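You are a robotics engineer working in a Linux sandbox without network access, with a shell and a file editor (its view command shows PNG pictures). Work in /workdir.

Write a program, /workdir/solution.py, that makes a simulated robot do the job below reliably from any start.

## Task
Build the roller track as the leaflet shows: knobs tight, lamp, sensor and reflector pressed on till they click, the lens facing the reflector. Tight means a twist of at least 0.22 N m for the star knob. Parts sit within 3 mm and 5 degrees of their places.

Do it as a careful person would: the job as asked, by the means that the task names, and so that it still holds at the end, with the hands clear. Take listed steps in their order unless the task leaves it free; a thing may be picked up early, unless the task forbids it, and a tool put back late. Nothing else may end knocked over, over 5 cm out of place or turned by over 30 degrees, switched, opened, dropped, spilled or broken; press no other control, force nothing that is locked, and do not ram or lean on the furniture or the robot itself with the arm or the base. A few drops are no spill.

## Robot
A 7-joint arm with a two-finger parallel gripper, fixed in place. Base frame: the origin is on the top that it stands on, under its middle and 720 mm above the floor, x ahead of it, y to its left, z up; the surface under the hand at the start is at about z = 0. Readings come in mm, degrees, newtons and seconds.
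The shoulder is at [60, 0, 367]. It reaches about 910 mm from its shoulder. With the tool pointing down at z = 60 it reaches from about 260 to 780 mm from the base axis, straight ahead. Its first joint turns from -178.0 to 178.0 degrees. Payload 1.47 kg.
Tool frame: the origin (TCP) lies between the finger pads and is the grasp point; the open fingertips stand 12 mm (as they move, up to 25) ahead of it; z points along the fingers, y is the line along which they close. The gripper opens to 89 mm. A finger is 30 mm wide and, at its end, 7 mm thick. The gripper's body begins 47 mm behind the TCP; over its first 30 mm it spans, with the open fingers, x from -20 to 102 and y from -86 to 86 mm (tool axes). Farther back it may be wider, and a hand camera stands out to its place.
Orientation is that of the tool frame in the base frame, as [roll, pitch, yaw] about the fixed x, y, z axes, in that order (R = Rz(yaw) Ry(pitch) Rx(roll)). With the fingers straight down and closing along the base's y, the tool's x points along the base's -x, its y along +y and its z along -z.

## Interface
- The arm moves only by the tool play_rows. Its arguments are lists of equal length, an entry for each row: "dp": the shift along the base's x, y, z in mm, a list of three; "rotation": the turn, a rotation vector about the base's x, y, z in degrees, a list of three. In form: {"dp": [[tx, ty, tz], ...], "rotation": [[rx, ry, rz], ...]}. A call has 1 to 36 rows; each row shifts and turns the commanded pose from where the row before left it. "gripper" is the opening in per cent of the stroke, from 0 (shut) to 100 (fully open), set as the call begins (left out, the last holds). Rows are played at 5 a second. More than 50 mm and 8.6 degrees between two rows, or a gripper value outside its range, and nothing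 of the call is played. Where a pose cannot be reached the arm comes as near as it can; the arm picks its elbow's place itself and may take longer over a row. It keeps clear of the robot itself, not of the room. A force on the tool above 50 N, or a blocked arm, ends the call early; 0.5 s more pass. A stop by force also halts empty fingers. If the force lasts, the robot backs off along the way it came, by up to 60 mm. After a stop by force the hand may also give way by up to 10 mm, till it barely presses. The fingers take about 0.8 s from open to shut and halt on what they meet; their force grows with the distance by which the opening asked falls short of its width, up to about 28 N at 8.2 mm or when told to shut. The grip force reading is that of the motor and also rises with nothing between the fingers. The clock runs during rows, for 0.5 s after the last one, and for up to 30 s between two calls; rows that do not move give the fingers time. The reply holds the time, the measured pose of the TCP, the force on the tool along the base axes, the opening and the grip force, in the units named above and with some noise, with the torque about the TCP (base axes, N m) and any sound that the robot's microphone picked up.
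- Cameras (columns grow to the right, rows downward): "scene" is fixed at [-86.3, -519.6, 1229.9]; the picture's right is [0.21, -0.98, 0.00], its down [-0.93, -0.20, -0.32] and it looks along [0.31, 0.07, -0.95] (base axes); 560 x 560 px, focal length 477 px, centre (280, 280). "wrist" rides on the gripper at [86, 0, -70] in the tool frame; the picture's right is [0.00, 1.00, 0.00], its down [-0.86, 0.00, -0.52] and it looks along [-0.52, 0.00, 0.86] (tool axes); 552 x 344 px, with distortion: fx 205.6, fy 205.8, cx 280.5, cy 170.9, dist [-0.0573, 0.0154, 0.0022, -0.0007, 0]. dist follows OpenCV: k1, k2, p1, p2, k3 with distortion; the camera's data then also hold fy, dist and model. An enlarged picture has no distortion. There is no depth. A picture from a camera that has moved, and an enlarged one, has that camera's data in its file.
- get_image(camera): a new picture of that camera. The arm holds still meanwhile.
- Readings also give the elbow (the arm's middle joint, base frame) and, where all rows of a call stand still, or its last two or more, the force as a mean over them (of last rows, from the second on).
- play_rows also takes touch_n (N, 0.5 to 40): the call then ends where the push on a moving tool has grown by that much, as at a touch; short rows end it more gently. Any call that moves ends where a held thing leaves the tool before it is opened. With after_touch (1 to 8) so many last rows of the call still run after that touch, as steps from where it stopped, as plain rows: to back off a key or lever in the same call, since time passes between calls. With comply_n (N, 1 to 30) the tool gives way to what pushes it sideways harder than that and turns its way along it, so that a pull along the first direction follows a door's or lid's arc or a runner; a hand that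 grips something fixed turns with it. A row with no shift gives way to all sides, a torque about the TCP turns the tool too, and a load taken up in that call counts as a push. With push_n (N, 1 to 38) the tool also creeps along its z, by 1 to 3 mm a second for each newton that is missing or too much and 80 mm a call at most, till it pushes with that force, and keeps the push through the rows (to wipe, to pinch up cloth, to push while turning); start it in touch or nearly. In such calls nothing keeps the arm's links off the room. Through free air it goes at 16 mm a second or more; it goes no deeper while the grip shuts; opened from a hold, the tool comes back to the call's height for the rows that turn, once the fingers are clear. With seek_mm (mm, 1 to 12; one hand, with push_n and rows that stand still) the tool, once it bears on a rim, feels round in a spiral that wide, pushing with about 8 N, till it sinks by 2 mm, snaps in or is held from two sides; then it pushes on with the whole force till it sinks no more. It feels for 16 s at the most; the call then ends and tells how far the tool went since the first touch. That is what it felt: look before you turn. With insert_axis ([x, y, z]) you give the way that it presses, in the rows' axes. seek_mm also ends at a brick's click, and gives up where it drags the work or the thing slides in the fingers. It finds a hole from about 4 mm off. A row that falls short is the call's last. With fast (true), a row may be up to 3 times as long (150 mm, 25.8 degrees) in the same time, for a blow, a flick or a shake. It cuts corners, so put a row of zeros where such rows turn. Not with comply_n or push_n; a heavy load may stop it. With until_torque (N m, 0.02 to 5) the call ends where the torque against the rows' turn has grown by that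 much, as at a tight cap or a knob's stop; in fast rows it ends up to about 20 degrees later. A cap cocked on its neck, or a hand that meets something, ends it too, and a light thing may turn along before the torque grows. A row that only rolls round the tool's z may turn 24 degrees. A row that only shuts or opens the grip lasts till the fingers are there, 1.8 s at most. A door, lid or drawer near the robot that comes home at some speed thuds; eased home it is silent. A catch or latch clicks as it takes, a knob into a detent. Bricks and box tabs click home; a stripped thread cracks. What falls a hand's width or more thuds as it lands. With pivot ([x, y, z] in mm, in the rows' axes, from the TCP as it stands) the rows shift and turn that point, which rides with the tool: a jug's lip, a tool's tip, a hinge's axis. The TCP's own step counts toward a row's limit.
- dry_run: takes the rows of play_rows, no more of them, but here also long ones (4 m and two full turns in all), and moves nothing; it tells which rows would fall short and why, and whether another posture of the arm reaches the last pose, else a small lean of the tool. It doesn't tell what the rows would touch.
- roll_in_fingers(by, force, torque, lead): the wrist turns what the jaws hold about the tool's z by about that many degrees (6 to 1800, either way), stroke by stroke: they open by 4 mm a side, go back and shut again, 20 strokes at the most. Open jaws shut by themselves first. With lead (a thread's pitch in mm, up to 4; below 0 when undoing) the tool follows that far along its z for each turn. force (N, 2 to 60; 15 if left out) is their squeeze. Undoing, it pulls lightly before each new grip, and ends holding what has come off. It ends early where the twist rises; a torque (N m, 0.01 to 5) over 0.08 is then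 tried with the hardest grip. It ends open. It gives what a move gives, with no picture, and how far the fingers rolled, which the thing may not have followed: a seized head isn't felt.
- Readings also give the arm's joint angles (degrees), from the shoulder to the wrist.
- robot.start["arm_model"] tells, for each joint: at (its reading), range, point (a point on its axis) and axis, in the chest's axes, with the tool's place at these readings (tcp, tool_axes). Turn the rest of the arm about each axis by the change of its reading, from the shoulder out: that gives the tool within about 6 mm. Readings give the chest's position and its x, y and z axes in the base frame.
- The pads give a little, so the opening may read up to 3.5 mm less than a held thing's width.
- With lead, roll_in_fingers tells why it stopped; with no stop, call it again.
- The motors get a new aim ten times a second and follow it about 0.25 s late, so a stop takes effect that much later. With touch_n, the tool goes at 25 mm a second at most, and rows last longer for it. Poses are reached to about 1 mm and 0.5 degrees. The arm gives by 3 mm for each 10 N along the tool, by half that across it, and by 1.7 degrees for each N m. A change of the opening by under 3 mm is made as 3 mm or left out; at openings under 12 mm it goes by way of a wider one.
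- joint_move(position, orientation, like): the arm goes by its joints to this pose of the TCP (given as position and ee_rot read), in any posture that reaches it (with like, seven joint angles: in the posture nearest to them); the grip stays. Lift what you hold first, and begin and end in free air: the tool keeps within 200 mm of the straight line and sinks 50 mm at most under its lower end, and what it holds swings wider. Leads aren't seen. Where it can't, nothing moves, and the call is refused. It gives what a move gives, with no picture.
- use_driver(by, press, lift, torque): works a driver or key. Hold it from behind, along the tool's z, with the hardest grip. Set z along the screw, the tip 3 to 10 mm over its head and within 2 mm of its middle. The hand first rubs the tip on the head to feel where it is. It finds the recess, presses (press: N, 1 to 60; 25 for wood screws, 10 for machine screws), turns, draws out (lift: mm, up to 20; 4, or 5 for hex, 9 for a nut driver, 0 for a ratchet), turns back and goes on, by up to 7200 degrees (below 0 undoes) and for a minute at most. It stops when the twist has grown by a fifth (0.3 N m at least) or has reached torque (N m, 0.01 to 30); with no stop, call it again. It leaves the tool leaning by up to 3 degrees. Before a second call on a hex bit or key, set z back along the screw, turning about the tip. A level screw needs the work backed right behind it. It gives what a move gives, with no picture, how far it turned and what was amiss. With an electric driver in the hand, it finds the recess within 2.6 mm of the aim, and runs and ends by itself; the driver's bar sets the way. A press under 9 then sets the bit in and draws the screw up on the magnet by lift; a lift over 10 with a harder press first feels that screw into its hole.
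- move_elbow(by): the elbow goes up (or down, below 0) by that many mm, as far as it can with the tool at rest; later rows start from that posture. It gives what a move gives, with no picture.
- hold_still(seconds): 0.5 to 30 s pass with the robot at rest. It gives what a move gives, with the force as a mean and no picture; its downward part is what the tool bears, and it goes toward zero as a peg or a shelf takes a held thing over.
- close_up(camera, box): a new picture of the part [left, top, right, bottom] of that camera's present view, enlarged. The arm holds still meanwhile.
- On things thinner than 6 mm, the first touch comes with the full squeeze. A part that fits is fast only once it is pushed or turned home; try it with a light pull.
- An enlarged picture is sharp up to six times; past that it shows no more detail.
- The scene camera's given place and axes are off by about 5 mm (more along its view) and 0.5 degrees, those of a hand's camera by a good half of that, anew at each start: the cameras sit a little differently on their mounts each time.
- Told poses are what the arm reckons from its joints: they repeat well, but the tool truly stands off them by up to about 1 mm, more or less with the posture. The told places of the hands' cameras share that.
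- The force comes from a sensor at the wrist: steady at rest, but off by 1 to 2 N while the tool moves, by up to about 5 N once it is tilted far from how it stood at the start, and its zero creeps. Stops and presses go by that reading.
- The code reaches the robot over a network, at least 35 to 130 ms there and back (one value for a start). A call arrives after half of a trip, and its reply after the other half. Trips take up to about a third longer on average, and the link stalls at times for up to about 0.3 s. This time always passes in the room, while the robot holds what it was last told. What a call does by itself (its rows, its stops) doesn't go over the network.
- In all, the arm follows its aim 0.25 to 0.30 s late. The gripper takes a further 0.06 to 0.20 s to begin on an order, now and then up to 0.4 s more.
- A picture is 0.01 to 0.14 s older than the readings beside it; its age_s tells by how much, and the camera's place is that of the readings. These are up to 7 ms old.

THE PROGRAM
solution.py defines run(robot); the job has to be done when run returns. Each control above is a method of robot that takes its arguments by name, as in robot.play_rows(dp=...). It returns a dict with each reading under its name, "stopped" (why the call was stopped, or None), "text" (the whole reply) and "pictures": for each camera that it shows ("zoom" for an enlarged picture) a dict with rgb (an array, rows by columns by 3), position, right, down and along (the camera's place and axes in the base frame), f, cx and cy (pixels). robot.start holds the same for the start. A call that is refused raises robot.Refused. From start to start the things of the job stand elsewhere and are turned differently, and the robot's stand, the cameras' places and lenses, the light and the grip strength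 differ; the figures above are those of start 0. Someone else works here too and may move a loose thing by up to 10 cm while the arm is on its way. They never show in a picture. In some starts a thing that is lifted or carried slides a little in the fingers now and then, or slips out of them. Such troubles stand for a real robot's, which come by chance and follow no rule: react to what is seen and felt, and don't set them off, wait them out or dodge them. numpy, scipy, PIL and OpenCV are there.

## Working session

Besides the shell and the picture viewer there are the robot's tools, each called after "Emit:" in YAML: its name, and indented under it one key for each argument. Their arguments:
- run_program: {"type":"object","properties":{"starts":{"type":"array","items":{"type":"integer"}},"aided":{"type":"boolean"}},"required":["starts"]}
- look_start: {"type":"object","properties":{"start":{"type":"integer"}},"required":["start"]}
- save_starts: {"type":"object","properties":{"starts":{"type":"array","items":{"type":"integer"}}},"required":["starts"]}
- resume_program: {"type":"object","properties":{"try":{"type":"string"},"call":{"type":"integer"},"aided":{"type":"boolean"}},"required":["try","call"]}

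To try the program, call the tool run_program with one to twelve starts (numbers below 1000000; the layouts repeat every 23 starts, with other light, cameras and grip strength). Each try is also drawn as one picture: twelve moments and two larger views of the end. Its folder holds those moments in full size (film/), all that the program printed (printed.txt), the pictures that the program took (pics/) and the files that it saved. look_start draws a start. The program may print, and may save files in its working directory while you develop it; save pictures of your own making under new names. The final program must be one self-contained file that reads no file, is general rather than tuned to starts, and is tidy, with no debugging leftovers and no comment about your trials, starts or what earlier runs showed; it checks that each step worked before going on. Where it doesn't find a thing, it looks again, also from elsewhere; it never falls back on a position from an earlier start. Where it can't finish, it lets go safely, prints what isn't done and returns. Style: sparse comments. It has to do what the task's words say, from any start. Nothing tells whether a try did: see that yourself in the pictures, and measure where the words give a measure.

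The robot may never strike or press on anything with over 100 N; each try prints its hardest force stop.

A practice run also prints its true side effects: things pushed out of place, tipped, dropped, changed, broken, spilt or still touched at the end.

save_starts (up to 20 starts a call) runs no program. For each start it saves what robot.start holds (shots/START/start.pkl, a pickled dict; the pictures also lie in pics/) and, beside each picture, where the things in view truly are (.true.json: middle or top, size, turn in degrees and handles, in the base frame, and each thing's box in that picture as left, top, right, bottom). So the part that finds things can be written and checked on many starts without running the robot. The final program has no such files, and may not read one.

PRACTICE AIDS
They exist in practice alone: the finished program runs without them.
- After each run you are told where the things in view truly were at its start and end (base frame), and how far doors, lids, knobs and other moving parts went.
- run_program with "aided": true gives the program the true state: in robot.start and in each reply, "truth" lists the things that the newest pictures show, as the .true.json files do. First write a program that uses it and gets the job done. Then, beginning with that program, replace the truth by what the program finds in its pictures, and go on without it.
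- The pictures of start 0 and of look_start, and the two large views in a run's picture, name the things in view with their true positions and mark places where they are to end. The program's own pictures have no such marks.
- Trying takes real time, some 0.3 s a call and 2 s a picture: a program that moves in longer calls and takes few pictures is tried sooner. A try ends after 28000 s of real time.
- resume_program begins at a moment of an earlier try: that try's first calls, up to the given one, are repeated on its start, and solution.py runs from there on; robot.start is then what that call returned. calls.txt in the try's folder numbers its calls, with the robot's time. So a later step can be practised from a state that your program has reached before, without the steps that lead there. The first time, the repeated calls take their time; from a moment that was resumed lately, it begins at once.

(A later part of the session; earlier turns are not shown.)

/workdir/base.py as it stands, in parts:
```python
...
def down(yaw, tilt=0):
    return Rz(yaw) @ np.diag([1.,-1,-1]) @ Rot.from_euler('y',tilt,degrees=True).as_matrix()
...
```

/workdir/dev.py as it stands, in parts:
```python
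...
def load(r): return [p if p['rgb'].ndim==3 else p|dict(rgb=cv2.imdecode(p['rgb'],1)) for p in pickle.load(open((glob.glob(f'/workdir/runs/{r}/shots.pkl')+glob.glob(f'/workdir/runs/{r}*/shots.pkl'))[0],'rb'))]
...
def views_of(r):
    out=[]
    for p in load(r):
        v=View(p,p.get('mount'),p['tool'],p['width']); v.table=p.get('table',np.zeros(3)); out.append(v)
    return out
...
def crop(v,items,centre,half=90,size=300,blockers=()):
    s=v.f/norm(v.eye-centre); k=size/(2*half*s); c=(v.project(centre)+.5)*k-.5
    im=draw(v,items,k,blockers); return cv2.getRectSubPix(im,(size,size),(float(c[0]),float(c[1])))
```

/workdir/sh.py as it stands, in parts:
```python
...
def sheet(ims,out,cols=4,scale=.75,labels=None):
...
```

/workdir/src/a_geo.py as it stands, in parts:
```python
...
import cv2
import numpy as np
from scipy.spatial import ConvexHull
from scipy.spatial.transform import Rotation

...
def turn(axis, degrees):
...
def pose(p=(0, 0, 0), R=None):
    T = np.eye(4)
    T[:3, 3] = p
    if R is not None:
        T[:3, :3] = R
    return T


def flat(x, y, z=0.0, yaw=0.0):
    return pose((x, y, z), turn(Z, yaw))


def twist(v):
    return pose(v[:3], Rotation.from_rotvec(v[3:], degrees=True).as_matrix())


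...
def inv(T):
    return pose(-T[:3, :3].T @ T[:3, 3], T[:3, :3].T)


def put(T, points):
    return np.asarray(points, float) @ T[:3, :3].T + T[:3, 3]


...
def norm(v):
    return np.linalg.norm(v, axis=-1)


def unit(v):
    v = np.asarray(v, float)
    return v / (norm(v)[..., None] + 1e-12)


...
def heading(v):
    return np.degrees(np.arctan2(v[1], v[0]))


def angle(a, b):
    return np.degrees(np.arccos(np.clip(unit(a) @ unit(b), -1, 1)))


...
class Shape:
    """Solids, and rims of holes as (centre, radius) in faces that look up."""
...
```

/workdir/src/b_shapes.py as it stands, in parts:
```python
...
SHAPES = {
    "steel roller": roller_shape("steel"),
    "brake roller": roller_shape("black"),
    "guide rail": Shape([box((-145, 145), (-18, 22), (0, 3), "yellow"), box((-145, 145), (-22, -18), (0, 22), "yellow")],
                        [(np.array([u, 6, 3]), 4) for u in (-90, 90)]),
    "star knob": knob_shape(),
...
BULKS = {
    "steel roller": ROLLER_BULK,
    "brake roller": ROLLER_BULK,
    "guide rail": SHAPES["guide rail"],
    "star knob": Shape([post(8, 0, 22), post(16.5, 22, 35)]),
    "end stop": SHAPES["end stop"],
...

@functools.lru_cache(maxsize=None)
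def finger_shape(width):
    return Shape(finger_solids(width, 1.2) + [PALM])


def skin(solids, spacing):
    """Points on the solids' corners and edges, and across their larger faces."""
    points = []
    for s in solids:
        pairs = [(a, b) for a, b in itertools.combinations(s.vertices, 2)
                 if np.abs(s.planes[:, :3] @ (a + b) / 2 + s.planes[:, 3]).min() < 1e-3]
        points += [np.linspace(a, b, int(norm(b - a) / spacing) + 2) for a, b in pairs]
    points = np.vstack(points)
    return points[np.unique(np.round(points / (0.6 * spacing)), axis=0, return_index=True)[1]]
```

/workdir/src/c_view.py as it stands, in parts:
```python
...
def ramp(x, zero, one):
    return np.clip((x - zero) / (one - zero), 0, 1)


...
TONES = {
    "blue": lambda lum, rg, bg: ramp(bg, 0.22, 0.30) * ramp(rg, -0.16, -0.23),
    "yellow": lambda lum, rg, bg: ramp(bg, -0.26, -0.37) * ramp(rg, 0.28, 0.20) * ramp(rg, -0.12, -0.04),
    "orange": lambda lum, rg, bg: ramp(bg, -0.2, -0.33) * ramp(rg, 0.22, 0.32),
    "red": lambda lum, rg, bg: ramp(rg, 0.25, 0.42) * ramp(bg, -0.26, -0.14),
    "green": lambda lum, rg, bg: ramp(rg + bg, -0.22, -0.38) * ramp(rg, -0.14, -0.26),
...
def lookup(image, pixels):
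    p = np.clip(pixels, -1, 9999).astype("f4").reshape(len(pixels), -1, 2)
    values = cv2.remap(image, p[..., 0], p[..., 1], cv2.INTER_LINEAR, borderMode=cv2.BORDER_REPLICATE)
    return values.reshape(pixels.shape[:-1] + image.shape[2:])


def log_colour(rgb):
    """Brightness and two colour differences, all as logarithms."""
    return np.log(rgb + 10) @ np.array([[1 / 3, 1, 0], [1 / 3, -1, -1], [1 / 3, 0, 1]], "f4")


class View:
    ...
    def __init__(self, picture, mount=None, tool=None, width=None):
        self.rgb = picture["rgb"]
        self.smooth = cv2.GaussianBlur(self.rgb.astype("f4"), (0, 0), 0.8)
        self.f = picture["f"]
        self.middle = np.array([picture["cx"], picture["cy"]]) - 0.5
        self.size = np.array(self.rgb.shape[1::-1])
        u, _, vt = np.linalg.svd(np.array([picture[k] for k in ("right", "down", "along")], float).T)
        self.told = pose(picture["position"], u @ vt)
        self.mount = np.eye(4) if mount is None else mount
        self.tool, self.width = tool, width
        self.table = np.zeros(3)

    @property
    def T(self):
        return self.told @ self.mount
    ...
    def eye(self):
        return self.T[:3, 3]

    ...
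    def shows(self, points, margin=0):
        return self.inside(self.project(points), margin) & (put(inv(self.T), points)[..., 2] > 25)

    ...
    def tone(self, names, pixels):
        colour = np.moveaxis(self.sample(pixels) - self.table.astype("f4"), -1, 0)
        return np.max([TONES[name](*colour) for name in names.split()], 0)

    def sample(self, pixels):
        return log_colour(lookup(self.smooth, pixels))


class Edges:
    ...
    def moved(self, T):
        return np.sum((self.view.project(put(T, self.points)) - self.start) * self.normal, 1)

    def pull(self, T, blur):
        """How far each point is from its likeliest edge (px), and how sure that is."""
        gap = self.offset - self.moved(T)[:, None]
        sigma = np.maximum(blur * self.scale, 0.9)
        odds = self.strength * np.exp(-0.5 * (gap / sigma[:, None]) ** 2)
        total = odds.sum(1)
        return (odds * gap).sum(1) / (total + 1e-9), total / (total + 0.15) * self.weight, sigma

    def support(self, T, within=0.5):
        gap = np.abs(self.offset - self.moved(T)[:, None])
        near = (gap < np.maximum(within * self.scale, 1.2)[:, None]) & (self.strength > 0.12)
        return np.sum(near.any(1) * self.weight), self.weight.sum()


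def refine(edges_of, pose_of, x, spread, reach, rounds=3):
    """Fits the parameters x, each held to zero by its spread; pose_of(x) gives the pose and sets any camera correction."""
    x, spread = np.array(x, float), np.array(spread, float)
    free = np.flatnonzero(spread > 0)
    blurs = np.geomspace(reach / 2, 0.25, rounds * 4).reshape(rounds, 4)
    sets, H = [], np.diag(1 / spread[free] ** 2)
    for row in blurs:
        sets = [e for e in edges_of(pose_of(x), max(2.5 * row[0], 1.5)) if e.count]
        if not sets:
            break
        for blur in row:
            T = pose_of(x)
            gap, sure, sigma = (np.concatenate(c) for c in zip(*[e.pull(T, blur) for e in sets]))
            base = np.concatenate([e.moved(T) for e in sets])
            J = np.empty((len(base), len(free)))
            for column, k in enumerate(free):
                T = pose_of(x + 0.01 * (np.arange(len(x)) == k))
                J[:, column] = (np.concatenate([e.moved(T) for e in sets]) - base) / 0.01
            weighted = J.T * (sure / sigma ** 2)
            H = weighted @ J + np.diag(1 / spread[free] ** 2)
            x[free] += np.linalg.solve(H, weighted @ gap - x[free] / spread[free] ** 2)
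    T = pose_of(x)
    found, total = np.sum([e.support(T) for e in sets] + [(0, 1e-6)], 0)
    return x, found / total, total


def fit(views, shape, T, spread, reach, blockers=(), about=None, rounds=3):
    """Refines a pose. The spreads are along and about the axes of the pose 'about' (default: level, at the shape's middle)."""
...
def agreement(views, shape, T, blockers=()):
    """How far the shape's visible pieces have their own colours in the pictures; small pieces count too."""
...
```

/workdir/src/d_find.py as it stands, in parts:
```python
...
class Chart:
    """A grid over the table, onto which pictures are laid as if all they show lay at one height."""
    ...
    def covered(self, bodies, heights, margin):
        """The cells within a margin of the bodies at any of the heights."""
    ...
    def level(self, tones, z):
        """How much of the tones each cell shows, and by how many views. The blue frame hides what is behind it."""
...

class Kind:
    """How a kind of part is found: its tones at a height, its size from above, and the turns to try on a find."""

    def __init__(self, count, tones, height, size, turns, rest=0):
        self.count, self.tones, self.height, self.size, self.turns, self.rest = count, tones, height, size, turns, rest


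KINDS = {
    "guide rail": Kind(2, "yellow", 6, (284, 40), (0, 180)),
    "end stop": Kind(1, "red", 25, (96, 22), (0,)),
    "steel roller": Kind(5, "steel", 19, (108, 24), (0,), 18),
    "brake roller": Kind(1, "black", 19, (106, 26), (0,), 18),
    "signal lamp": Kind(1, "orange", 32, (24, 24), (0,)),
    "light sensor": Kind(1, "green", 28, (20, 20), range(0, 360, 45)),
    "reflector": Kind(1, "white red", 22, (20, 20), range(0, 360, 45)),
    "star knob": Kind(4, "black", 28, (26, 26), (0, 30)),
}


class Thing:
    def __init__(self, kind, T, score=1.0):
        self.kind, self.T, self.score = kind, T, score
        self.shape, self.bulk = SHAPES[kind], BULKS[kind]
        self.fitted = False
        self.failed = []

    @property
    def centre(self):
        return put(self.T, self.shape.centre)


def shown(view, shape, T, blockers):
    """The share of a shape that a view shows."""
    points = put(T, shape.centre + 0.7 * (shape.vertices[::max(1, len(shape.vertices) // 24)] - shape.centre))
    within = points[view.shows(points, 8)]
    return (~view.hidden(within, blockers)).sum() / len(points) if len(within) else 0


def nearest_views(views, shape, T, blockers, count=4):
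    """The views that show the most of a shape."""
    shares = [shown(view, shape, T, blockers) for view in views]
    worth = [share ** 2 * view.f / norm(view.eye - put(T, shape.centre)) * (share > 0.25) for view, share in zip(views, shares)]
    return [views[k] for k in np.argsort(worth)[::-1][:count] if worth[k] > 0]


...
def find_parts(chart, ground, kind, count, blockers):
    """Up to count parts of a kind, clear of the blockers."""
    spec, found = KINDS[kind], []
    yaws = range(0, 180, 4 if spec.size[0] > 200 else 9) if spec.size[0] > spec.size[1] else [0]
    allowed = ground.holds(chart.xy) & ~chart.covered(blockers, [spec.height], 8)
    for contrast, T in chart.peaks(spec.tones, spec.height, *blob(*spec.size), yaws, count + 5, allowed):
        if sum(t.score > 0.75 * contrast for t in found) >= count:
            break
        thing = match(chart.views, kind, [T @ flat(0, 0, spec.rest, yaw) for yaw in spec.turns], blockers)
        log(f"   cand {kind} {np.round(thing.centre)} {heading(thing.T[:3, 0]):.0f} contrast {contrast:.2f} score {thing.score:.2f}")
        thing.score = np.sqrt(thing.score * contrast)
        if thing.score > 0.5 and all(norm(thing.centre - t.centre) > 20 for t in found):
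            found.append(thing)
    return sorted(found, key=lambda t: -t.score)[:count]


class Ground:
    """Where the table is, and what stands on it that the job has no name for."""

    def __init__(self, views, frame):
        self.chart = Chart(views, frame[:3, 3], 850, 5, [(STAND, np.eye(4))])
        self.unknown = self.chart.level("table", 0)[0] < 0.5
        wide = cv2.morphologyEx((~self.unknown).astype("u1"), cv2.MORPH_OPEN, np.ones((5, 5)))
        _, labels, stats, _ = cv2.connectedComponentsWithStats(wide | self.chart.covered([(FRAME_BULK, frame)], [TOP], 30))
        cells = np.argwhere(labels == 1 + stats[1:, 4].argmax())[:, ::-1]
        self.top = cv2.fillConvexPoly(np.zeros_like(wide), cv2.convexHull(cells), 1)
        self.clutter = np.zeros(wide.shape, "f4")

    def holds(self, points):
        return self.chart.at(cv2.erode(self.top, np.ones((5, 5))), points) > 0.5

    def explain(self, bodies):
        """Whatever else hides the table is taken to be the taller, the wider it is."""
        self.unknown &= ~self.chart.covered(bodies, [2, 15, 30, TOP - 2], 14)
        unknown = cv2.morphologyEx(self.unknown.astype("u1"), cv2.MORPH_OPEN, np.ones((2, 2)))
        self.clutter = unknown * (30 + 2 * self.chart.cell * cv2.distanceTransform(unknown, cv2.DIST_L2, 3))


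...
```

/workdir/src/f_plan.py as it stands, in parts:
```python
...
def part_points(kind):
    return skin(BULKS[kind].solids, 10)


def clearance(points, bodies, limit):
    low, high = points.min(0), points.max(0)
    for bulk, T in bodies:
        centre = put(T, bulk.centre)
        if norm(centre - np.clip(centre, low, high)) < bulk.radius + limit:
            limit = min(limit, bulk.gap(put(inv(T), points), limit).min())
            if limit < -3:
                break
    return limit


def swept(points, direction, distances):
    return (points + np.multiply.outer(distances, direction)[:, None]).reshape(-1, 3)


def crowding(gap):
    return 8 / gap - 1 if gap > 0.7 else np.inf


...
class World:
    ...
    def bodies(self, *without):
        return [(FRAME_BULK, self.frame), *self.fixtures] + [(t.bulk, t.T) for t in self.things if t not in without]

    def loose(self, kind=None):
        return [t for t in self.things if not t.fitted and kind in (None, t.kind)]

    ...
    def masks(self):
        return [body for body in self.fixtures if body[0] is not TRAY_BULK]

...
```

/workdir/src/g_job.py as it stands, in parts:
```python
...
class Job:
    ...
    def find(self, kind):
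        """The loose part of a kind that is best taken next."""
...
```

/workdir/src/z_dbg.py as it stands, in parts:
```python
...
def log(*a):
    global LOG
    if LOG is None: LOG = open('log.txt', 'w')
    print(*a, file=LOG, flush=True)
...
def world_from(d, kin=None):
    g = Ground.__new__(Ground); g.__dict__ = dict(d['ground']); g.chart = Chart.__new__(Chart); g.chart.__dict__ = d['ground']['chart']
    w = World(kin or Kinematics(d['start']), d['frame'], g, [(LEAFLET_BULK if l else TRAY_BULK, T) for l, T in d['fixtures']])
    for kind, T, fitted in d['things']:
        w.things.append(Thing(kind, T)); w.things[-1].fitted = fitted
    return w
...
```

```bash
cd /workdir && python3 - <<'EOF'
p='src/a_geo.py'; s=open(p).read()
s=s.replace("import numpy as np\n","import numpy as np\nfrom scipy import ndimage\n")
s+='''

def clearance(points, bodies, limit):
    """How far the points keep from the bodies, given as (shape, pose), up to a limit."""
    low, high = points.min(0), points.max(0)
    for bulk, T in bodies:
        centre = put(T, bulk.centre)
        if norm(centre - np.clip(centre, low, high)) < bulk.radius + limit:
            limit = min(limit, bulk.gap(put(inv(T), points), limit).min())
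            if limit < -3:
                break
    return limit


def swept(points, direction, distances):
    return (points + np.multiply.outer(distances, direction)[:, None]).reshape(-1, 3)
'''
open(p,'w').write(s)
p='src/f_plan.py'; s=open(p).read()
a=s.index('@functools.lru_cache(maxsize=None)\ndef hand_points'); b=s.index('def crowding')
blk=s[a:s.index('def clearance')]
s=s[:a]+s[b:]
open(p,'w').write(s)
p='src/b_shapes.py'; s=open(p).read()
s+='\n\n'+blk.rstrip()+'\n'
open(p,'w').write(s)

p='src/c_view.py'; s=open(p).read()
s=s.replace('''        self.table = np.zeros(3)

    @property''','''        self.table = np.zeros(3)
        self.tones = {}

    @property''')
s=s.replace('''        colour = np.moveaxis(self.sample(pixels) - self.table.astype("f4"), -1, 0)
        return np.max([TONES[name](*colour) for name in names.split()], 0)''','''        if names not in self.tones:
            colour = np.moveaxis(log_colour(self.smooth) - self.table.astype("f4"), -1, 0)
            self.tones[names] = np.max([TONES[name](*colour) for name in names.split()], 0)
        return lookup(self.tones[names], pixels)''')
s=s.replace('''        gap = np.abs(self.offset - self.moved(T)[:, None])
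        near = (gap < np.maximum(within * self.scale, 1.2)[:, None]) & (self.strength > 0.12)
''','''        gap = self.offset - self.moved(T)[:, None]
        slack = np.maximum(within * self.scale, 1.2)[:, None]
        mirrored = (2.5 * self.scale * (self.tone == "steel"))[:, None]
        near = (gap < slack) & (gap > -slack - mirrored) & (self.strength > 0.12)
''')
s=s.replace("max(2.5 * row[0], 1.5)","max(2.5 * row[0], 2)")
open(p,'w').write(s)

p='src/d_find.py'; s=open(p).read()
a=s.index('class Kind:'); b=s.index('def shown')
s=s[:a]+'''class Kind:
    """How a kind of part is found: its tones at a height, its size from above and the turns to try on a find.
    Its rests tell which of its directions may point down, and how many regrips it is from upright then."""

    def __init__(self, count, tones, height, size, turns, rests=()):
        self.count, self.tones, self.height, self.size, self.turns = count, tones, height, size, turns
        self.rests = [(-Z, 0), *rests]


SIDES = [(X, 1), (-X, 1), (Y, 1), (-Y, 1)]
KINDS = {
    "guide rail": Kind(2, "yellow", 6, (284, 40), (0, 180), [(unit((0, -6, -5)), 0.5), (-Y, 1), (unit((0, 3, 7)), 2)]),
    "end stop": Kind(1, "red", 25, (96, 22), (0,), [(X, 1), (-X, 1), (Y, 2), (-Y, 2)]),
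    "steel roller": Kind(5, "steel", 19, (108, 24), (0,)),
    "brake roller": Kind(1, "black", 19, (106, 26), (0,)),
    "signal lamp": Kind(1, "orange", 32, (24, 24), (0,), SIDES),
    "light sensor": Kind(1, "green", 28, (20, 20), range(0, 360, 45), SIDES + [(Z, 2)]),
    "reflector": Kind(1, "white red", 22, (20, 20), range(0, 360, 45), SIDES + [(Z, 2)]),
    "star knob": Kind(4, "black", 28, (26, 26), (0, 30), SIDES + [(Z, 2)]),
}


def resting(kind, down=-Z):
    """The pose in which a part lies at the origin with one of its directions down."""
    axis = np.cross(down, -Z)
    R = turn(unit(axis) if norm(axis) > 0.01 else X, angle(down, -Z))
    return pose(-R @ SHAPES[kind].centre * [1, 1, 0] - Z * (SHAPES[kind].vertices @ R[2]).min(), R)


class Thing:
    def __init__(self, kind, T, score=1.0):
        self.kind, self.T, self.score = kind, T, score
        self.shape, self.bulk = SHAPES[kind], BULKS[kind]
        self.fitted, self.sure = False, True
        self.failed = []

    @property
    def centre(self):
        return put(self.T, self.shape.centre)

    @property
    def rest(self):
        return min(KINDS[self.kind].rests, key=lambda rest: self.T[2, :3] @ rest[0])


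'''+s[b:]
s=s.replace("[T @ flat(0, 0, spec.rest, yaw) for yaw in spec.turns]","[T @ flat(0, 0, 18 * (\"roller\" in kind), yaw) for yaw in spec.turns]")
a=s.index('class Ground:')
s=s[:a]+'''@functools.lru_cache(maxsize=None)
def probes(kind):
    """Points about a part's middle, within its coloured pieces and round them, with the weights that they count by."""
    shape = SHAPES[kind]
    points = np.random.default_rng(0).uniform(shape.vertices.min(0) - 10, shape.vertices.max(0) + 10, (8000, 3))
    gap = Shape([s for s in shape.solids if s.tone in KINDS[kind].tones]).gap(points, 12)
    inner, outer = points[gap < 0][:110], points[(gap > 4) & (gap < 10)][:110]
    return np.vstack([inner, outer]) - shape.centre, np.repeat([1 / len(inner), -0.5 / len(outer)], [len(inner), len(outer)])


def settle(views, kind, T, blockers):
    """The part fitted freely from a guess. It has to lie on something, and if it stands on the table, it stands straight."""
    shape = SHAPES[kind]
    T, quality, _ = fit(views, shape, T, [8, 8, 8, 12, 12, 15], 8, blockers)
    lowest = put(T, shape.vertices)[:, 2].min()
    if "roller" not in kind and angle(T[:3, 2], Z) < 7 and lowest < 3:
        T = flat(*put(T, shape.centre)[:2], 0, heading(T[:3, 0])) @ resting(kind)
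    gap = clearance(put(T, part_points(kind)), blockers, max(lowest, 0.1)) + min(lowest, 0)
    return Thing(kind, T, quality * np.sqrt(agreement(views, shape, T, blockers)) * (0.5 + 0.5 * ramp(abs(gap), 8, 3)))


def search(chart, kind, blockers, count, allowed=True):
    """Parts of a kind, however they lie, best first. Poses are shifted and turned till they fill
    the space in which the views agree on the part's colour, and then fitted to the edges."""
    spec, shape, cell = KINDS[kind], SHAPES[kind], chart.cell
    layers = [(z, *chart.level(spec.tones, z)) for z in np.arange(cell / 2, 125, cell)]
    space = np.array([share ** 2 * ramp(seen, 0, 1.6) * (allowed & ~chart.covered(blockers, [z], 2)) for z, share, seen in layers])
    origin = np.r_[chart.origin, cell / 2]
    points, weights = probes(kind)
    starts = np.array([turn(Z, yaw) @ resting(kind, down)[:3, :3] for down, _ in spec.rests for yaw in range(0, 360, 15)])
    dense, found = ndimage.gaussian_filter(space, 6 / cell), []
    while len(found) < count and dense.max() > 0.12:
        labels = ndimage.label(dense > 0.7 * dense.max())[0]
        lump = labels == labels.flat[dense.argmax()]
        dense[ndimage.binary_dilation(lump, iterations=5)] = 0
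        R, p = starts, np.tile(np.argwhere(lump).mean(0)[::-1] * cell + origin, (len(starts), 1))
        for step in np.geomspace(shape.radius / 3, 1.5, 16):
            moves = np.array([twist(step * v * [1, 1, 1, *[50 / shape.radius] * 3]) for v in np.r_[np.eye(7, 6), -np.eye(6)]])
            R, p = moves[:, None, :3, :3] @ R, p + moves[:, None, :3, 3]
            cells = (R @ points.T + (p - origin)[..., None]) / cell
            fill = ndimage.map_coordinates(space, np.moveaxis(cells, 2, 0)[::-1], order=1) @ weights
            R, p, fill = (a[fill.argmax(0), np.arange(len(starts))] for a in (R, p, fill))
        best = fill.reshape(-1, 6).argmax(1) + np.arange(0, len(fill), 6)
        guesses = [pose(p[k], R[k]) @ pose(-shape.centre) for k in best[np.argsort(-fill[best])] if fill[k] >= fill.max() - 0.2]
        views = nearest_views(chart.views, shape, guesses[0], blockers)
        things = [settle(views, kind, T, blockers) for T in guesses if views and fill.max() > 0.15]
        found.append(max(things, key=lambda t: t.score, default=Thing(kind, guesses[0], 0.0)))
        found[-1].score *= ramp(fill.max(), 0.1, 0.4)
        log(f"   lump {kind} {found[-1].centre.round()} up {found[-1].T[2, :3].round(2)} fill {fill.max():.2f} score {found[-1].score:.2f} others {sorted({(round(float(t.score), 2), t.rest[1]) for t in things})[::-1][1:5]}")
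    return sorted(found, key=lambda t: -t.score)


'''+s[a:]
open(p,'w').write(s)
EOF
cat > t23.py <<'EOF'
from dev import *
import dev,time
dev.log=print
def go(run,state,idx,kind,c,half,skip=None):
    V=views_of(run); w=world_from(pickle.load(open(f'runs/{run}/state{state:02d}.pkl','rb')))
    out=[t for t in w.loose(kind) if skip is None or norm(t.centre[:2]-skip)<30]
    t0=time.time(); ch=Chart([V[i] for i in idx],c,half,4,w.masks())
    f=search(ch,kind,w.bodies(*out),3,w.ground.holds(ch.xy)); print(f'{time.time()-t0:.1f}s')
    return [crop(V[i],[(f[0].shape,f[0].T)],f[0].centre,f[0].shape.radius+20,220) for i in idx if V[i].shows(f[0].centre[None])[0]][:3]
ims=[]
ims+=go('015_start2',14,[102,103,104,105],'light sensor',(450,-535),300)
ims+=go('015_start2',14,[106,107,108,109,110],'light sensor',(570,-555),80)
ims+=go('014_start7',11,[84,85,86,87],'star knob',(400,-300),300)
ims+=go('015_start1',3,[46,47,48,49],'steel roller',(246,94),300,np.array([245,95]))
ims+=go('015_start2',1,[35,36,37,38],'steel roller',(196,-467),300,np.array([272,-78]))
sheet(ims,'tmp/a.png',6,1.0)
EOF
OMP_NUM_THREADS=1 python3 t23.py
```

```text
   lump light sensor [ 582. -558.   12.] up [-1.   -0.01  0.02] fill 0.89 score 0.80 others [(0.57, 1), (0.52, 1), (0.48, 1), (0.47, 1)]
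   lump light sensor [ 582. -558.   12.] up [-1.   -0.01  0.02] fill 0.80 score 0.79 others [(0.56, 1), (0.55, 1), (0.54, 1), (0.49, 1)]
   lump light sensor [ 582. -558.   12.] up [-1.   -0.01  0.02] fill 0.81 score 0.80 others [(0.57, 1), (0.56, 1), (0.54, 1), (0.48, 1)]
4.0s
   lump light sensor [ 583. -558.   11.] up [-1.  0.  0.] fill 0.89 score 0.86 others [(0.61, 1), (0.51, 1), (0.43, 1), (0.36, 1)]
   lump light sensor [ 567. -557.   25.] up [0. 0. 1.] fill 0.67 score 0.30 others [(0.27, 0), (0.26, 0), (0.22, 2), (0.21, 0)]
   lump light sensor [ 568. -521.   90.] up [-0.44 -0.52  0.73] fill 0.25 score 0.04 others [(0.08, 0), (0.07, 2), (0.07, 1), (0.07, 0)]
4.4s
   lump star knob [ 487. -277.   19.] up [-0.07 -0.13 -0.99] fill 0.77 score 0.92 others [(0.89, 2), (0.75, 2), (0.65, 2), (0.64, 2)]
   lump star knob [ 328. -412.   16.] up [ 0.54  0.34 -0.77] fill 0.54 score 0.00 others []
   lump star knob [ 171. -189.   62.] up [-0.76 -0.16  0.63] fill 0.58 score 0.00 others []
4.1s
   lump steel roller [269. 137.  18.] up [0.01 0.53 0.85] fill 0.70 score 0.56 others [(0.54, 0), (0.48, 0)]
   lump steel roller [498. 362.  69.] up [0.8  0.04 0.6 ] fill 0.36 score 0.10 others [(0.09, 0)]
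   lump steel roller [536.  87.  33.] up [ 0.35 -0.28  0.89] fill 0.26 score 0.14 others [(0.23, 0), (0.14, 0)]
1.8s
   lump steel roller [ 318. -378.   15.] up [-0.06  0.29  0.95] fill 0.81 score 0.55 others [(0.54, 0)]
   lump steel roller [ 275. -192.   80.] up [-0.26 -0.37  0.89] fill 0.42 score 0.41 others [(0.19, 0), (0.17, 0), (0.09, 0)]
   lump steel roller [ 154. -550.   80.] up [-0.93  0.05  0.35] fill 0.33 score 0.07 others [(0.06, 0), (0.05, 0)]
1.7s
```

View /workdir/tmp/a.png

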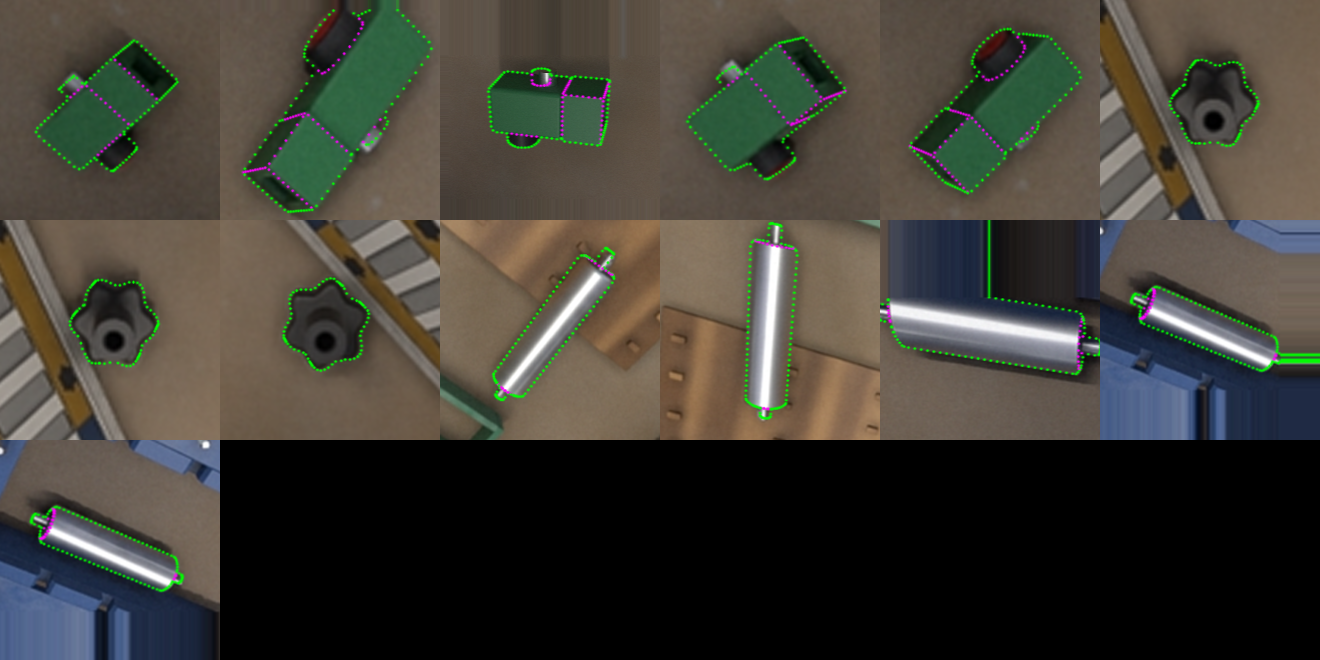

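```bash
cd /workdir && ls && wc -l src/*.py && cat build.py && cat src/a_geo.py src/b_shapes.py
```

```text
base.py
build.py
dev.py
exp1.py
exp2.py
exp3.py
exp4.py
exp5.py
fs.py
k.py
lg.py
ls.py
m1.py
m2.py
m3.py
mont.py
pics
runs
sh.py
shots
solution.py
src
start0
t1.py
t10.py
t11.py
t12.py
t13.py
t14.py
t15.py
t16.py
t17.py
t18.py
t19.py
t2.py
t20.py
t21.py
t22.py
t23.py
t3.py
t4.py
t5.py
t6.py
t7.py
t8.py
t9.py
tmp
tri.py
truth.py
  204 src/a_geo.py
  144 src/b_shapes.py
  249 src/c_view.py
  299 src/d_find.py
  181 src/e_arm.py
  265 src/f_plan.py
  424 src/g_job.py
   71 src/z_dbg.py
 1837 total
import sys,glob
files=[f for f in sorted(glob.glob('/workdir/src/*.py'))]+sys.argv[1:]
open('/workdir/solution.py','w').write('\n\n'.join(open(f).read() for f in files))
"""Builds the roller track: finds the parts with the hand camera and fits them in the leaflet's order."""
import functools
import itertools

import cv2
import numpy as np
from scipy import ndimage
from scipy.spatial import ConvexHull
from scipy.spatial.transform import Rotation

X, Y, Z = np.eye(3)


# ---------------------------------------------------------------- geometry (mm, degrees)

def turn(axis, degrees):
    x, y, z = axis
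    c, s = np.cos(np.radians(degrees)), np.sin(np.radians(degrees))
    k = 1 - c
    return np.array([[c + x * x * k, x * y * k - z * s, x * z * k + y * s],
                     [y * x * k + z * s, c + y * y * k, y * z * k - x * s],
                     [z * x * k - y * s, z * y * k + x * s, c + z * z * k]])


def pose(p=(0, 0, 0), R=None):
    T = np.eye(4)
    T[:3, 3] = p
    if R is not None:
        T[:3, :3] = R
    return T


def flat(x, y, z=0.0, yaw=0.0):
    return pose((x, y, z), turn(Z, yaw))


def twist(v):
    return pose(v[:3], Rotation.from_rotvec(v[3:], degrees=True).as_matrix())


def rotvec(R):
    return Rotation.from_matrix(R[:3, :3]).as_rotvec(degrees=True)


def untwist(T):
    return np.r_[T[:3, 3], rotvec(T)]


def inv(T):
    return pose(-T[:3, :3].T @ T[:3, 3], T[:3, :3].T)


def put(T, points):
    return np.asarray(points, float) @ T[:3, :3].T + T[:3, 3]


def shifted(T, by):
    return pose(T[:3, 3] + by, T[:3, :3])


def norm(v):
    return np.linalg.norm(v, axis=-1)


def unit(v):
    v = np.asarray(v, float)
    return v / (norm(v)[..., None] + 1e-12)


def wrap(degrees, period=360):
    return (degrees + period / 2) % period - period / 2


def heading(v):
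    return np.degrees(np.arctan2(v[1], v[0]))


def angle(a, b):
    return np.degrees(np.arccos(np.clip(unit(a) @ unit(b), -1, 1)))


def passes(body, eye, rays):
    """Which rays pass through the sphere round a body."""
    to_centre = body.centre - eye
    return (to_centre @ to_centre - body.radius ** 2) * np.einsum("ij,ij->i", rays, rays) < (rays @ to_centre) ** 2


class Solid:
    """A convex piece of a thing, with its colour's name."""

    def __init__(self, points, tone=None, creases=True):
        hull = ConvexHull(points)
        self.tone = tone
        self.vertices = hull.points[hull.vertices]
        self.planes, face = np.unique(np.round(hull.equations, 6), axis=0, return_inverse=True)
        self.low, self.high = self.vertices.min(0), self.vertices.max(0)
        self.centre = self.vertices.mean(0)
        self.radius = norm(self.vertices - self.centre).max()
        rows = [(*np.delete(hull.simplices[i], k), face[i], face[j])
                for i, near in enumerate(hull.neighbors) for k, j in enumerate(near)
                if j > i and face[i] != face[j]]
        a, b, left, right = np.array(rows).T
        self.ends = np.stack([hull.points[a], hull.points[b]], 1)
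        self.sides = np.stack([self.planes[left], self.planes[right]], 1)
        self.sharp = (np.sum(self.sides[:, 0, :3] * self.sides[:, 1, :3], 1) < 0.85) & creases

    def entry(self, eye, rays):
        """The multiple of each ray at which it enters the solid; infinite where it misses."""
        result = np.full(len(rays), np.inf)
        near = passes(self, eye, rays)
        if near.any():
            slope = rays[near] @ self.planes[:, :3].T
            t = -(self.planes[:, :3] @ eye + self.planes[:, 3]) / np.where(slope == 0, 1e-12, slope)
            first = np.where(slope < 0, t, -np.inf).max(1)
            last = np.where(slope >= 0, t, np.inf).min(1)
            result[near] = np.where((first < last) & (last > 0), first, np.inf)
        return result


def corners(x, y, z):
    return np.array(list(itertools.product(x, y, z)), float)


def box(x, y, z, tone=None, bevel=0.0):
    if not bevel:
        return Solid(corners(x, y, z), tone)
    full = np.array([x, y, z], float)
    inset = full + [bevel, -bevel]
    return Solid(np.vstack([corners(*np.where(np.arange(3)[:, None] == k, full, inset)) for k in range(3)]),
                 tone, creases=False)


def lathe(profile, tone=None, at=(0, 0, 0), axis=2, sides=24, creases=True):
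    t = np.arange(sides) * 2 * np.pi / sides
    points = np.vstack([np.c_[r * np.cos(t), r * np.sin(t), np.full(sides, h)] for r, h in profile])
    return Solid(np.roll(points, axis + 1, 1) + at, tone, creases)


class Shape:
    """Solids, and rims of holes as (centre, radius) in faces that look up."""

    def __init__(self, solids, holes=(), contour_only=False):
        self.solids, self.holes, self.contour_only = solids, holes, contour_only
        self.vertices = np.vstack([s.vertices for s in solids])
        self.centre = (self.vertices.min(0) + self.vertices.max(0)) / 2
        self.radius = norm(self.vertices - self.centre).max()

    def entry(self, eye, rays):
        result = np.full(len(rays), np.inf)
        near = passes(self, eye, rays)
        if near.any():
            result[near] = np.min([s.entry(eye, rays[near]) for s in self.solids], 0)
        return result

    def gap(self, points, limit):
        """About how far each point is outside the shape, up to a limit."""
        result = np.full(len(points), float(limit))
        for s in self.solids if norm(points - self.centre).min() < self.radius + limit else []:
            near = np.all((points > s.low - limit) & (points < s.high + limit), 1)
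            if near.any():
                result[near] = np.minimum(result[near], (points[near] @ s.planes[:, :3].T + s.planes[:, 3]).max(1))
        return result

    def outline(self, eye, spacing):
        """Points on the edges seen from eye: place, direction, outward side, length, tone, and whether on the contour."""
        rows = []
        for s in self.solids:
            front = s.sides[..., :3] @ eye + s.sides[..., 3] > 0
            keep = (front[:, 0] != front[:, 1]) | (front.all(1) & s.sharp)
            rows.append((s.ends[keep], s.sides[keep, :, :3].sum(1), np.tile(s.centre, (keep.sum(), 1)), ~front[keep].all(1),
                         np.full(keep.sum(), s.tone, object)))
        for centre, radius in self.holes:
            t = np.arange(13) * np.pi / 6
            ring = centre + radius * 1.035 * np.c_[np.cos(t), np.sin(t), 0 * t]
            rows.append((np.stack([ring[:-1], ring[1:]], 1), np.tile(Z, (12, 1)), np.tile(centre, (12, 1)), np.zeros(12, bool),
                         np.full(12, None)))
        ends, out, inner, rim, tone = (np.concatenate(c) for c in zip(*rows))
        span = ends[:, 1] - ends[:, 0]
        count = np.maximum(1, np.round(norm(span) / spacing)).astype(int)
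        k = np.repeat(np.arange(len(ends)), count)
        share = (np.arange(len(k)) - np.repeat(np.cumsum(count) - count, count) + 0.5) / count[k]
        points = ends[k, 0] + span[k] * share[:, None]
        side = unit(np.cross(span[k], points - eye))
        side *= np.where(np.sum(side * (points - inner[k]), 1) < 0, -1, 1)[:, None]
        rays = points + 0.15 * np.where(rim[k, None], side, unit(out[k])) - eye
        hit = self.entry(eye, rays)
        seen = np.isinf(hit) if self.contour_only else hit > 1 - 0.6 / norm(rays)
        return tuple(a[seen] for a in (points, unit(span[k]), side, norm(span[k]) / count[k], tone[k], np.isinf(hit)))


def clearance(points, bodies, limit):
    """How far the points keep from the bodies, given as (shape, pose), up to a limit."""
    low, high = points.min(0), points.max(0)
    for bulk, T in bodies:
        centre = put(T, bulk.centre)
        if norm(centre - np.clip(centre, low, high)) < bulk.radius + limit:
            limit = min(limit, bulk.gap(put(inv(T), points), limit).min())
            if limit < -3:
                break
    return limit


def swept(points, direction, distances):
    return (points + np.multiply.outer(distances, direction)[:, None]).reshape(-1, 3)
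# ---------------------------------------------------------------- the things and the hand

TOP = 52.0
SLOTS = 52.0 * (np.arange(6) - 2.5)
STUDS = [(u, v) for v in (86, -86) for u in (-90, 90)]
PEG_U, PIN_U, SOCKET_U, SIDE_V = 168.0, 200.0, -170.0, 86.0


def post(radius, low, high, at=(0, 0, 0), axis=2):
    return lathe([(radius * 1.03, low), (radius * 1.03, high)], at=at, axis=axis, sides=12)


def frame_shapes():
    """The frame as seen and as bumped into: x runs toward the end stop, y toward the lamp's side."""
    seen = [box((186, 214), (-58, 58), (22, TOP), "blue"), box((-188, -168), (-58, 58), (12, 32), "blue")]
    bulk = list(seen)
    for s in (1, -1):
        wall, flange = sorted((s * 58, s * 70.3)), sorted((s * 70.3, s * 104))
        seen += [box((-190, 214), flange, (TOP - 4, TOP), "blue"), box((-190, 214), wall, (0, TOP - 12), "blue")]
        for a, b in zip([-190, *(SLOTS + 4.7)], [*(SLOTS - 4.7), 214]):
            ridge = (a + 3 * (a > -190), b - 3 * (b < 214))
            seen.append(Solid(np.vstack([corners((a, b), wall, (TOP - 12, TOP - 3)), corners(ridge, wall, [TOP])]), "blue"))
        peg = np.vstack([corners((-5, 5), (-5, 5), (0, 12)), corners((-3.3, 3.3), (-3.3, 3.3), [15])])
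        seen += [Solid(peg + [PEG_U, s * SIDE_V, TOP]),
                 lathe([(4, 0), (4, 22), (2.2, 26)], at=(PIN_U, s * 32, TOP), sides=16)]
        bulk += [box((-190, 214), wall, (0, TOP)), box((-190, 214), flange, (TOP - 4, TOP)),
                 box((-190, 214), sorted((s * 70, s * 97)), (0, 4)),
                 post(7, 0, 15, (PEG_U, s * SIDE_V, TOP)), post(4, 0, 26, (PIN_U, s * 32, TOP))]
    seen += [lathe([(3, 0), (3, 14.5), (2, 16)], at=(u, v, TOP), sides=16) for u, v in STUDS]
    seen.append(lathe([(8, 0), (8, 9), (6, 12)], at=(SOCKET_U, SIDE_V, TOP), creases=False))
    bulk += [post(3, 0, 16, (u, v, TOP)) for u, v in STUDS] + [post(8, 0, 12, (SOCKET_U, SIDE_V, TOP))]
    return Shape(seen), Shape(bulk)


def roller_shape(tone):
    caps = [lathe([(12, end * 54.9), (12, end * 55.6)], "cap", axis=0) for end in (1, -1) if tone == "steel"]
    return Shape([lathe([(13.3, -54.9), (15, -53.3), (15, 53.3), (13.3, 54.9)], tone, axis=0, sides=32, creases=False),
                  lathe([(3.2, -67), (4, -66.2), (4, 66.2), (3.2, 67)], "steel", axis=0, sides=16, creases=False), *caps])


def knob_shape():
    solids = [lathe([(8, 0), (8, 22)], "black", creases=False)]
    for lobe in range(6):
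        t = np.radians(np.linspace(-30, 30, 7) + 60 * lobe)
        r = 14.8 + 1.95 * np.cos(6 * t)
        rings = [np.c_[np.r_[0, (r - b) * np.cos(t)], np.r_[0, (r - b) * np.sin(t)], np.full(8, h)]
                 for b, h in ((0.7, 22), (0, 23), (0, 33.5), (1.1, 35))]
        solids.append(Solid(np.vstack(rings), "black", creases=False))
    return Shape(solids, contour_only=True)


def lamp_shape():
    t = np.radians(np.linspace(0, 84, 7))
    dome = [(15.6, 16.4), *zip(15.6 * np.cos(t), 37 + 15.7 * np.sin(t))]
    return Shape([lathe([(16.2, 0), (16.2, 16.4)], "black", creases=False), lathe(dome, "orange", creases=False)])


FRAME, FRAME_BULK = frame_shapes()
OPENING = Shape([box((-170, 190), (-60, 60), (0, TOP))])
ROLLER_BULK = Shape([post(15, -55, 55, axis=0), post(4, -67, 67, axis=0)])
SHAPES = {
    "steel roller": roller_shape("steel"),
    "brake roller": roller_shape("black"),
    "guide rail": Shape([box((-145, 145), (-18, 22), (0, 3), "yellow"), box((-145, 145), (-22, -18), (0, 22), "yellow")],
                        [(np.array([u, 6, 3]), 4) for u in (-90, 90)]),
    "star knob": knob_shape(),
    "end stop": Shape([box((-49.9, 49.9), (-11.9, 11.9), (0, 45), "red")], [(np.array([u, 0, 45]), 4.85) for u in (-32, 32)]),
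    "reflector": Shape([box((-11, 11), (-12.5, 12.5), (0, 17), "white"), box((-11, 11), (-12.5, 12.5), (17, 21.5), "white", 1),
                        box((-15, 15), (-4.5, 4.5), (21.5, 54), "white", 1), box((-12, 12), (3, 5.3), (26, 51), "red")]),
    "light sensor": Shape([box((-11, 11), (-11, 11), (0, 17), "green"), box((-11, 11), (-11, 11), (17, 50), "green", 1.4),
                           lathe([(7.5, 11), (7.5, 18.6), (6.5, 19.6)], "black", (0, 0, 38), 1, creases=False),
                           lathe([(4, -11), (4, -16)], "steel", (0, 0, 29), 1, 16, creases=False)]),
    "signal lamp": lamp_shape(),
}
BULKS = {
    "steel roller": ROLLER_BULK,
    "brake roller": ROLLER_BULK,
    "guide rail": SHAPES["guide rail"],
    "star knob": Shape([post(8, 0, 22), post(16.5, 22, 35)]),
    "end stop": SHAPES["end stop"],
    "reflector": Shape([box((-11, 11), (-12.5, 12.5), (0, 21.5)), box((-15, 15), (-4.5, 5.3), (21.5, 54))]),
    "light sensor": Shape([box((-11, 11), (-11, 11), (0, 50)), box((-8, 8), (-16, 21), (25, 46))]),
    "signal lamp": Shape([post(16, 0, 16), post(15.5, 16, 52)]),
}

LEAFLET = Shape([Solid([(x, y, z) for x in (-210, 210) for y, z in ((0, 0), (135, 265), (138, 264), (4, 0))], "white")])
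LEAFLET_BULK = Shape([Solid([(x, y, z) for x in (-215, 215) for y, z in ((-4, 0), (131, 268), (140, 268), (197, 0))])])
TRAY = Shape([box((-134, 134), (-95, 95), (0, 6), "wood")])
TRAY_BULK = Shape(TRAY.solids + [box((x - 5, x + 5), (y - 19, y + 19), (6, 13))
                                 for x in (-120, -36, 36, 120) for y in (-62, 0, 62)])
STAND = Shape([box((-140, 140), (-128, 224), (68, 100)), post(118, 0, 68, (0, 40, 0)), post(62, 100, 440, (60, 0, 0)),
               post(40, 100, 1200, (-105, 165, 0))])
STROKE = 89.0


def tip_depth(width):
    """How far the fingertips stand ahead of the TCP at an opening."""
    return np.sqrt(55 ** 2 - (width / 2 - 9) ** 2) - 30


def finger_solids(width, grow=0.0):
    h, tip, solids = width / 2, tip_depth(width), []
    for s in (1, -1):
        for half, outline in ((15, [(0, 0), (7, 0), (7, -17), (0, -17)]),
                              (15, [(0, -17), (11, -17), (11, -39), (0, -39)]),
                              (17, [(0, -39), (15, -39), (29, -57), (32, -70), (0, -70)]),
                              (8, [(20, -57), (30, -57), (42, -74), (42, -88), (20, -100)])):
            solids.append(Solid([(x, s * (h + y + (grow if y else -grow)), tip + z + grow * (z > -50))
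                                 for x in (-half - grow, half + grow) for y, z in outline]))
    return solids


PALM = Solid(np.vstack([corners((-23, 23), (-51, 51), [-47]), corners((-37, 37), (-50, 50), (-110, -150))]))
HAND_SOLIDS = [PALM, box((-58, -30), (-19, 19), (-122, -68)), box((70, 108), (-18, 18), (-100, -57)),
               Solid(np.vstack([corners([30], (-8, 8), (-122, -102)), corners([80], (-8, 8), (-98, -78))])),
               post(45, -250, -150)]


@functools.lru_cache(maxsize=None)
def finger_shape(width):
    return Shape(finger_solids(width, 1.2) + [PALM])


def skin(solids, spacing):
    """Points on the solids' corners and edges, and across their larger faces."""
    points = []
    for s in solids:
        pairs = [(a, b) for a, b in itertools.combinations(s.vertices, 2)
                 if np.abs(s.planes[:, :3] @ (a + b) / 2 + s.planes[:, 3]).min() < 1e-3]
        points += [np.linspace(a, b, int(norm(b - a) / spacing) + 2) for a, b in pairs]
    points = np.vstack(points)
    return points[np.unique(np.round(points / (0.6 * spacing)), axis=0, return_index=True)[1]]


@functools.lru_cache(maxsize=None)
def hand_points(width, fine=True):
    solids = finger_solids(width)
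    tips, rest = solids[0::4] + solids[1::4], solids[2::4] + solids[3::4] + HAND_SOLIDS
    return np.vstack([skin(tips, 5 if fine else 14), skin(rest, 14 if fine else 28)])


@functools.lru_cache(maxsize=None)
def part_points(kind):
    return skin(BULKS[kind].solids, 10)
```

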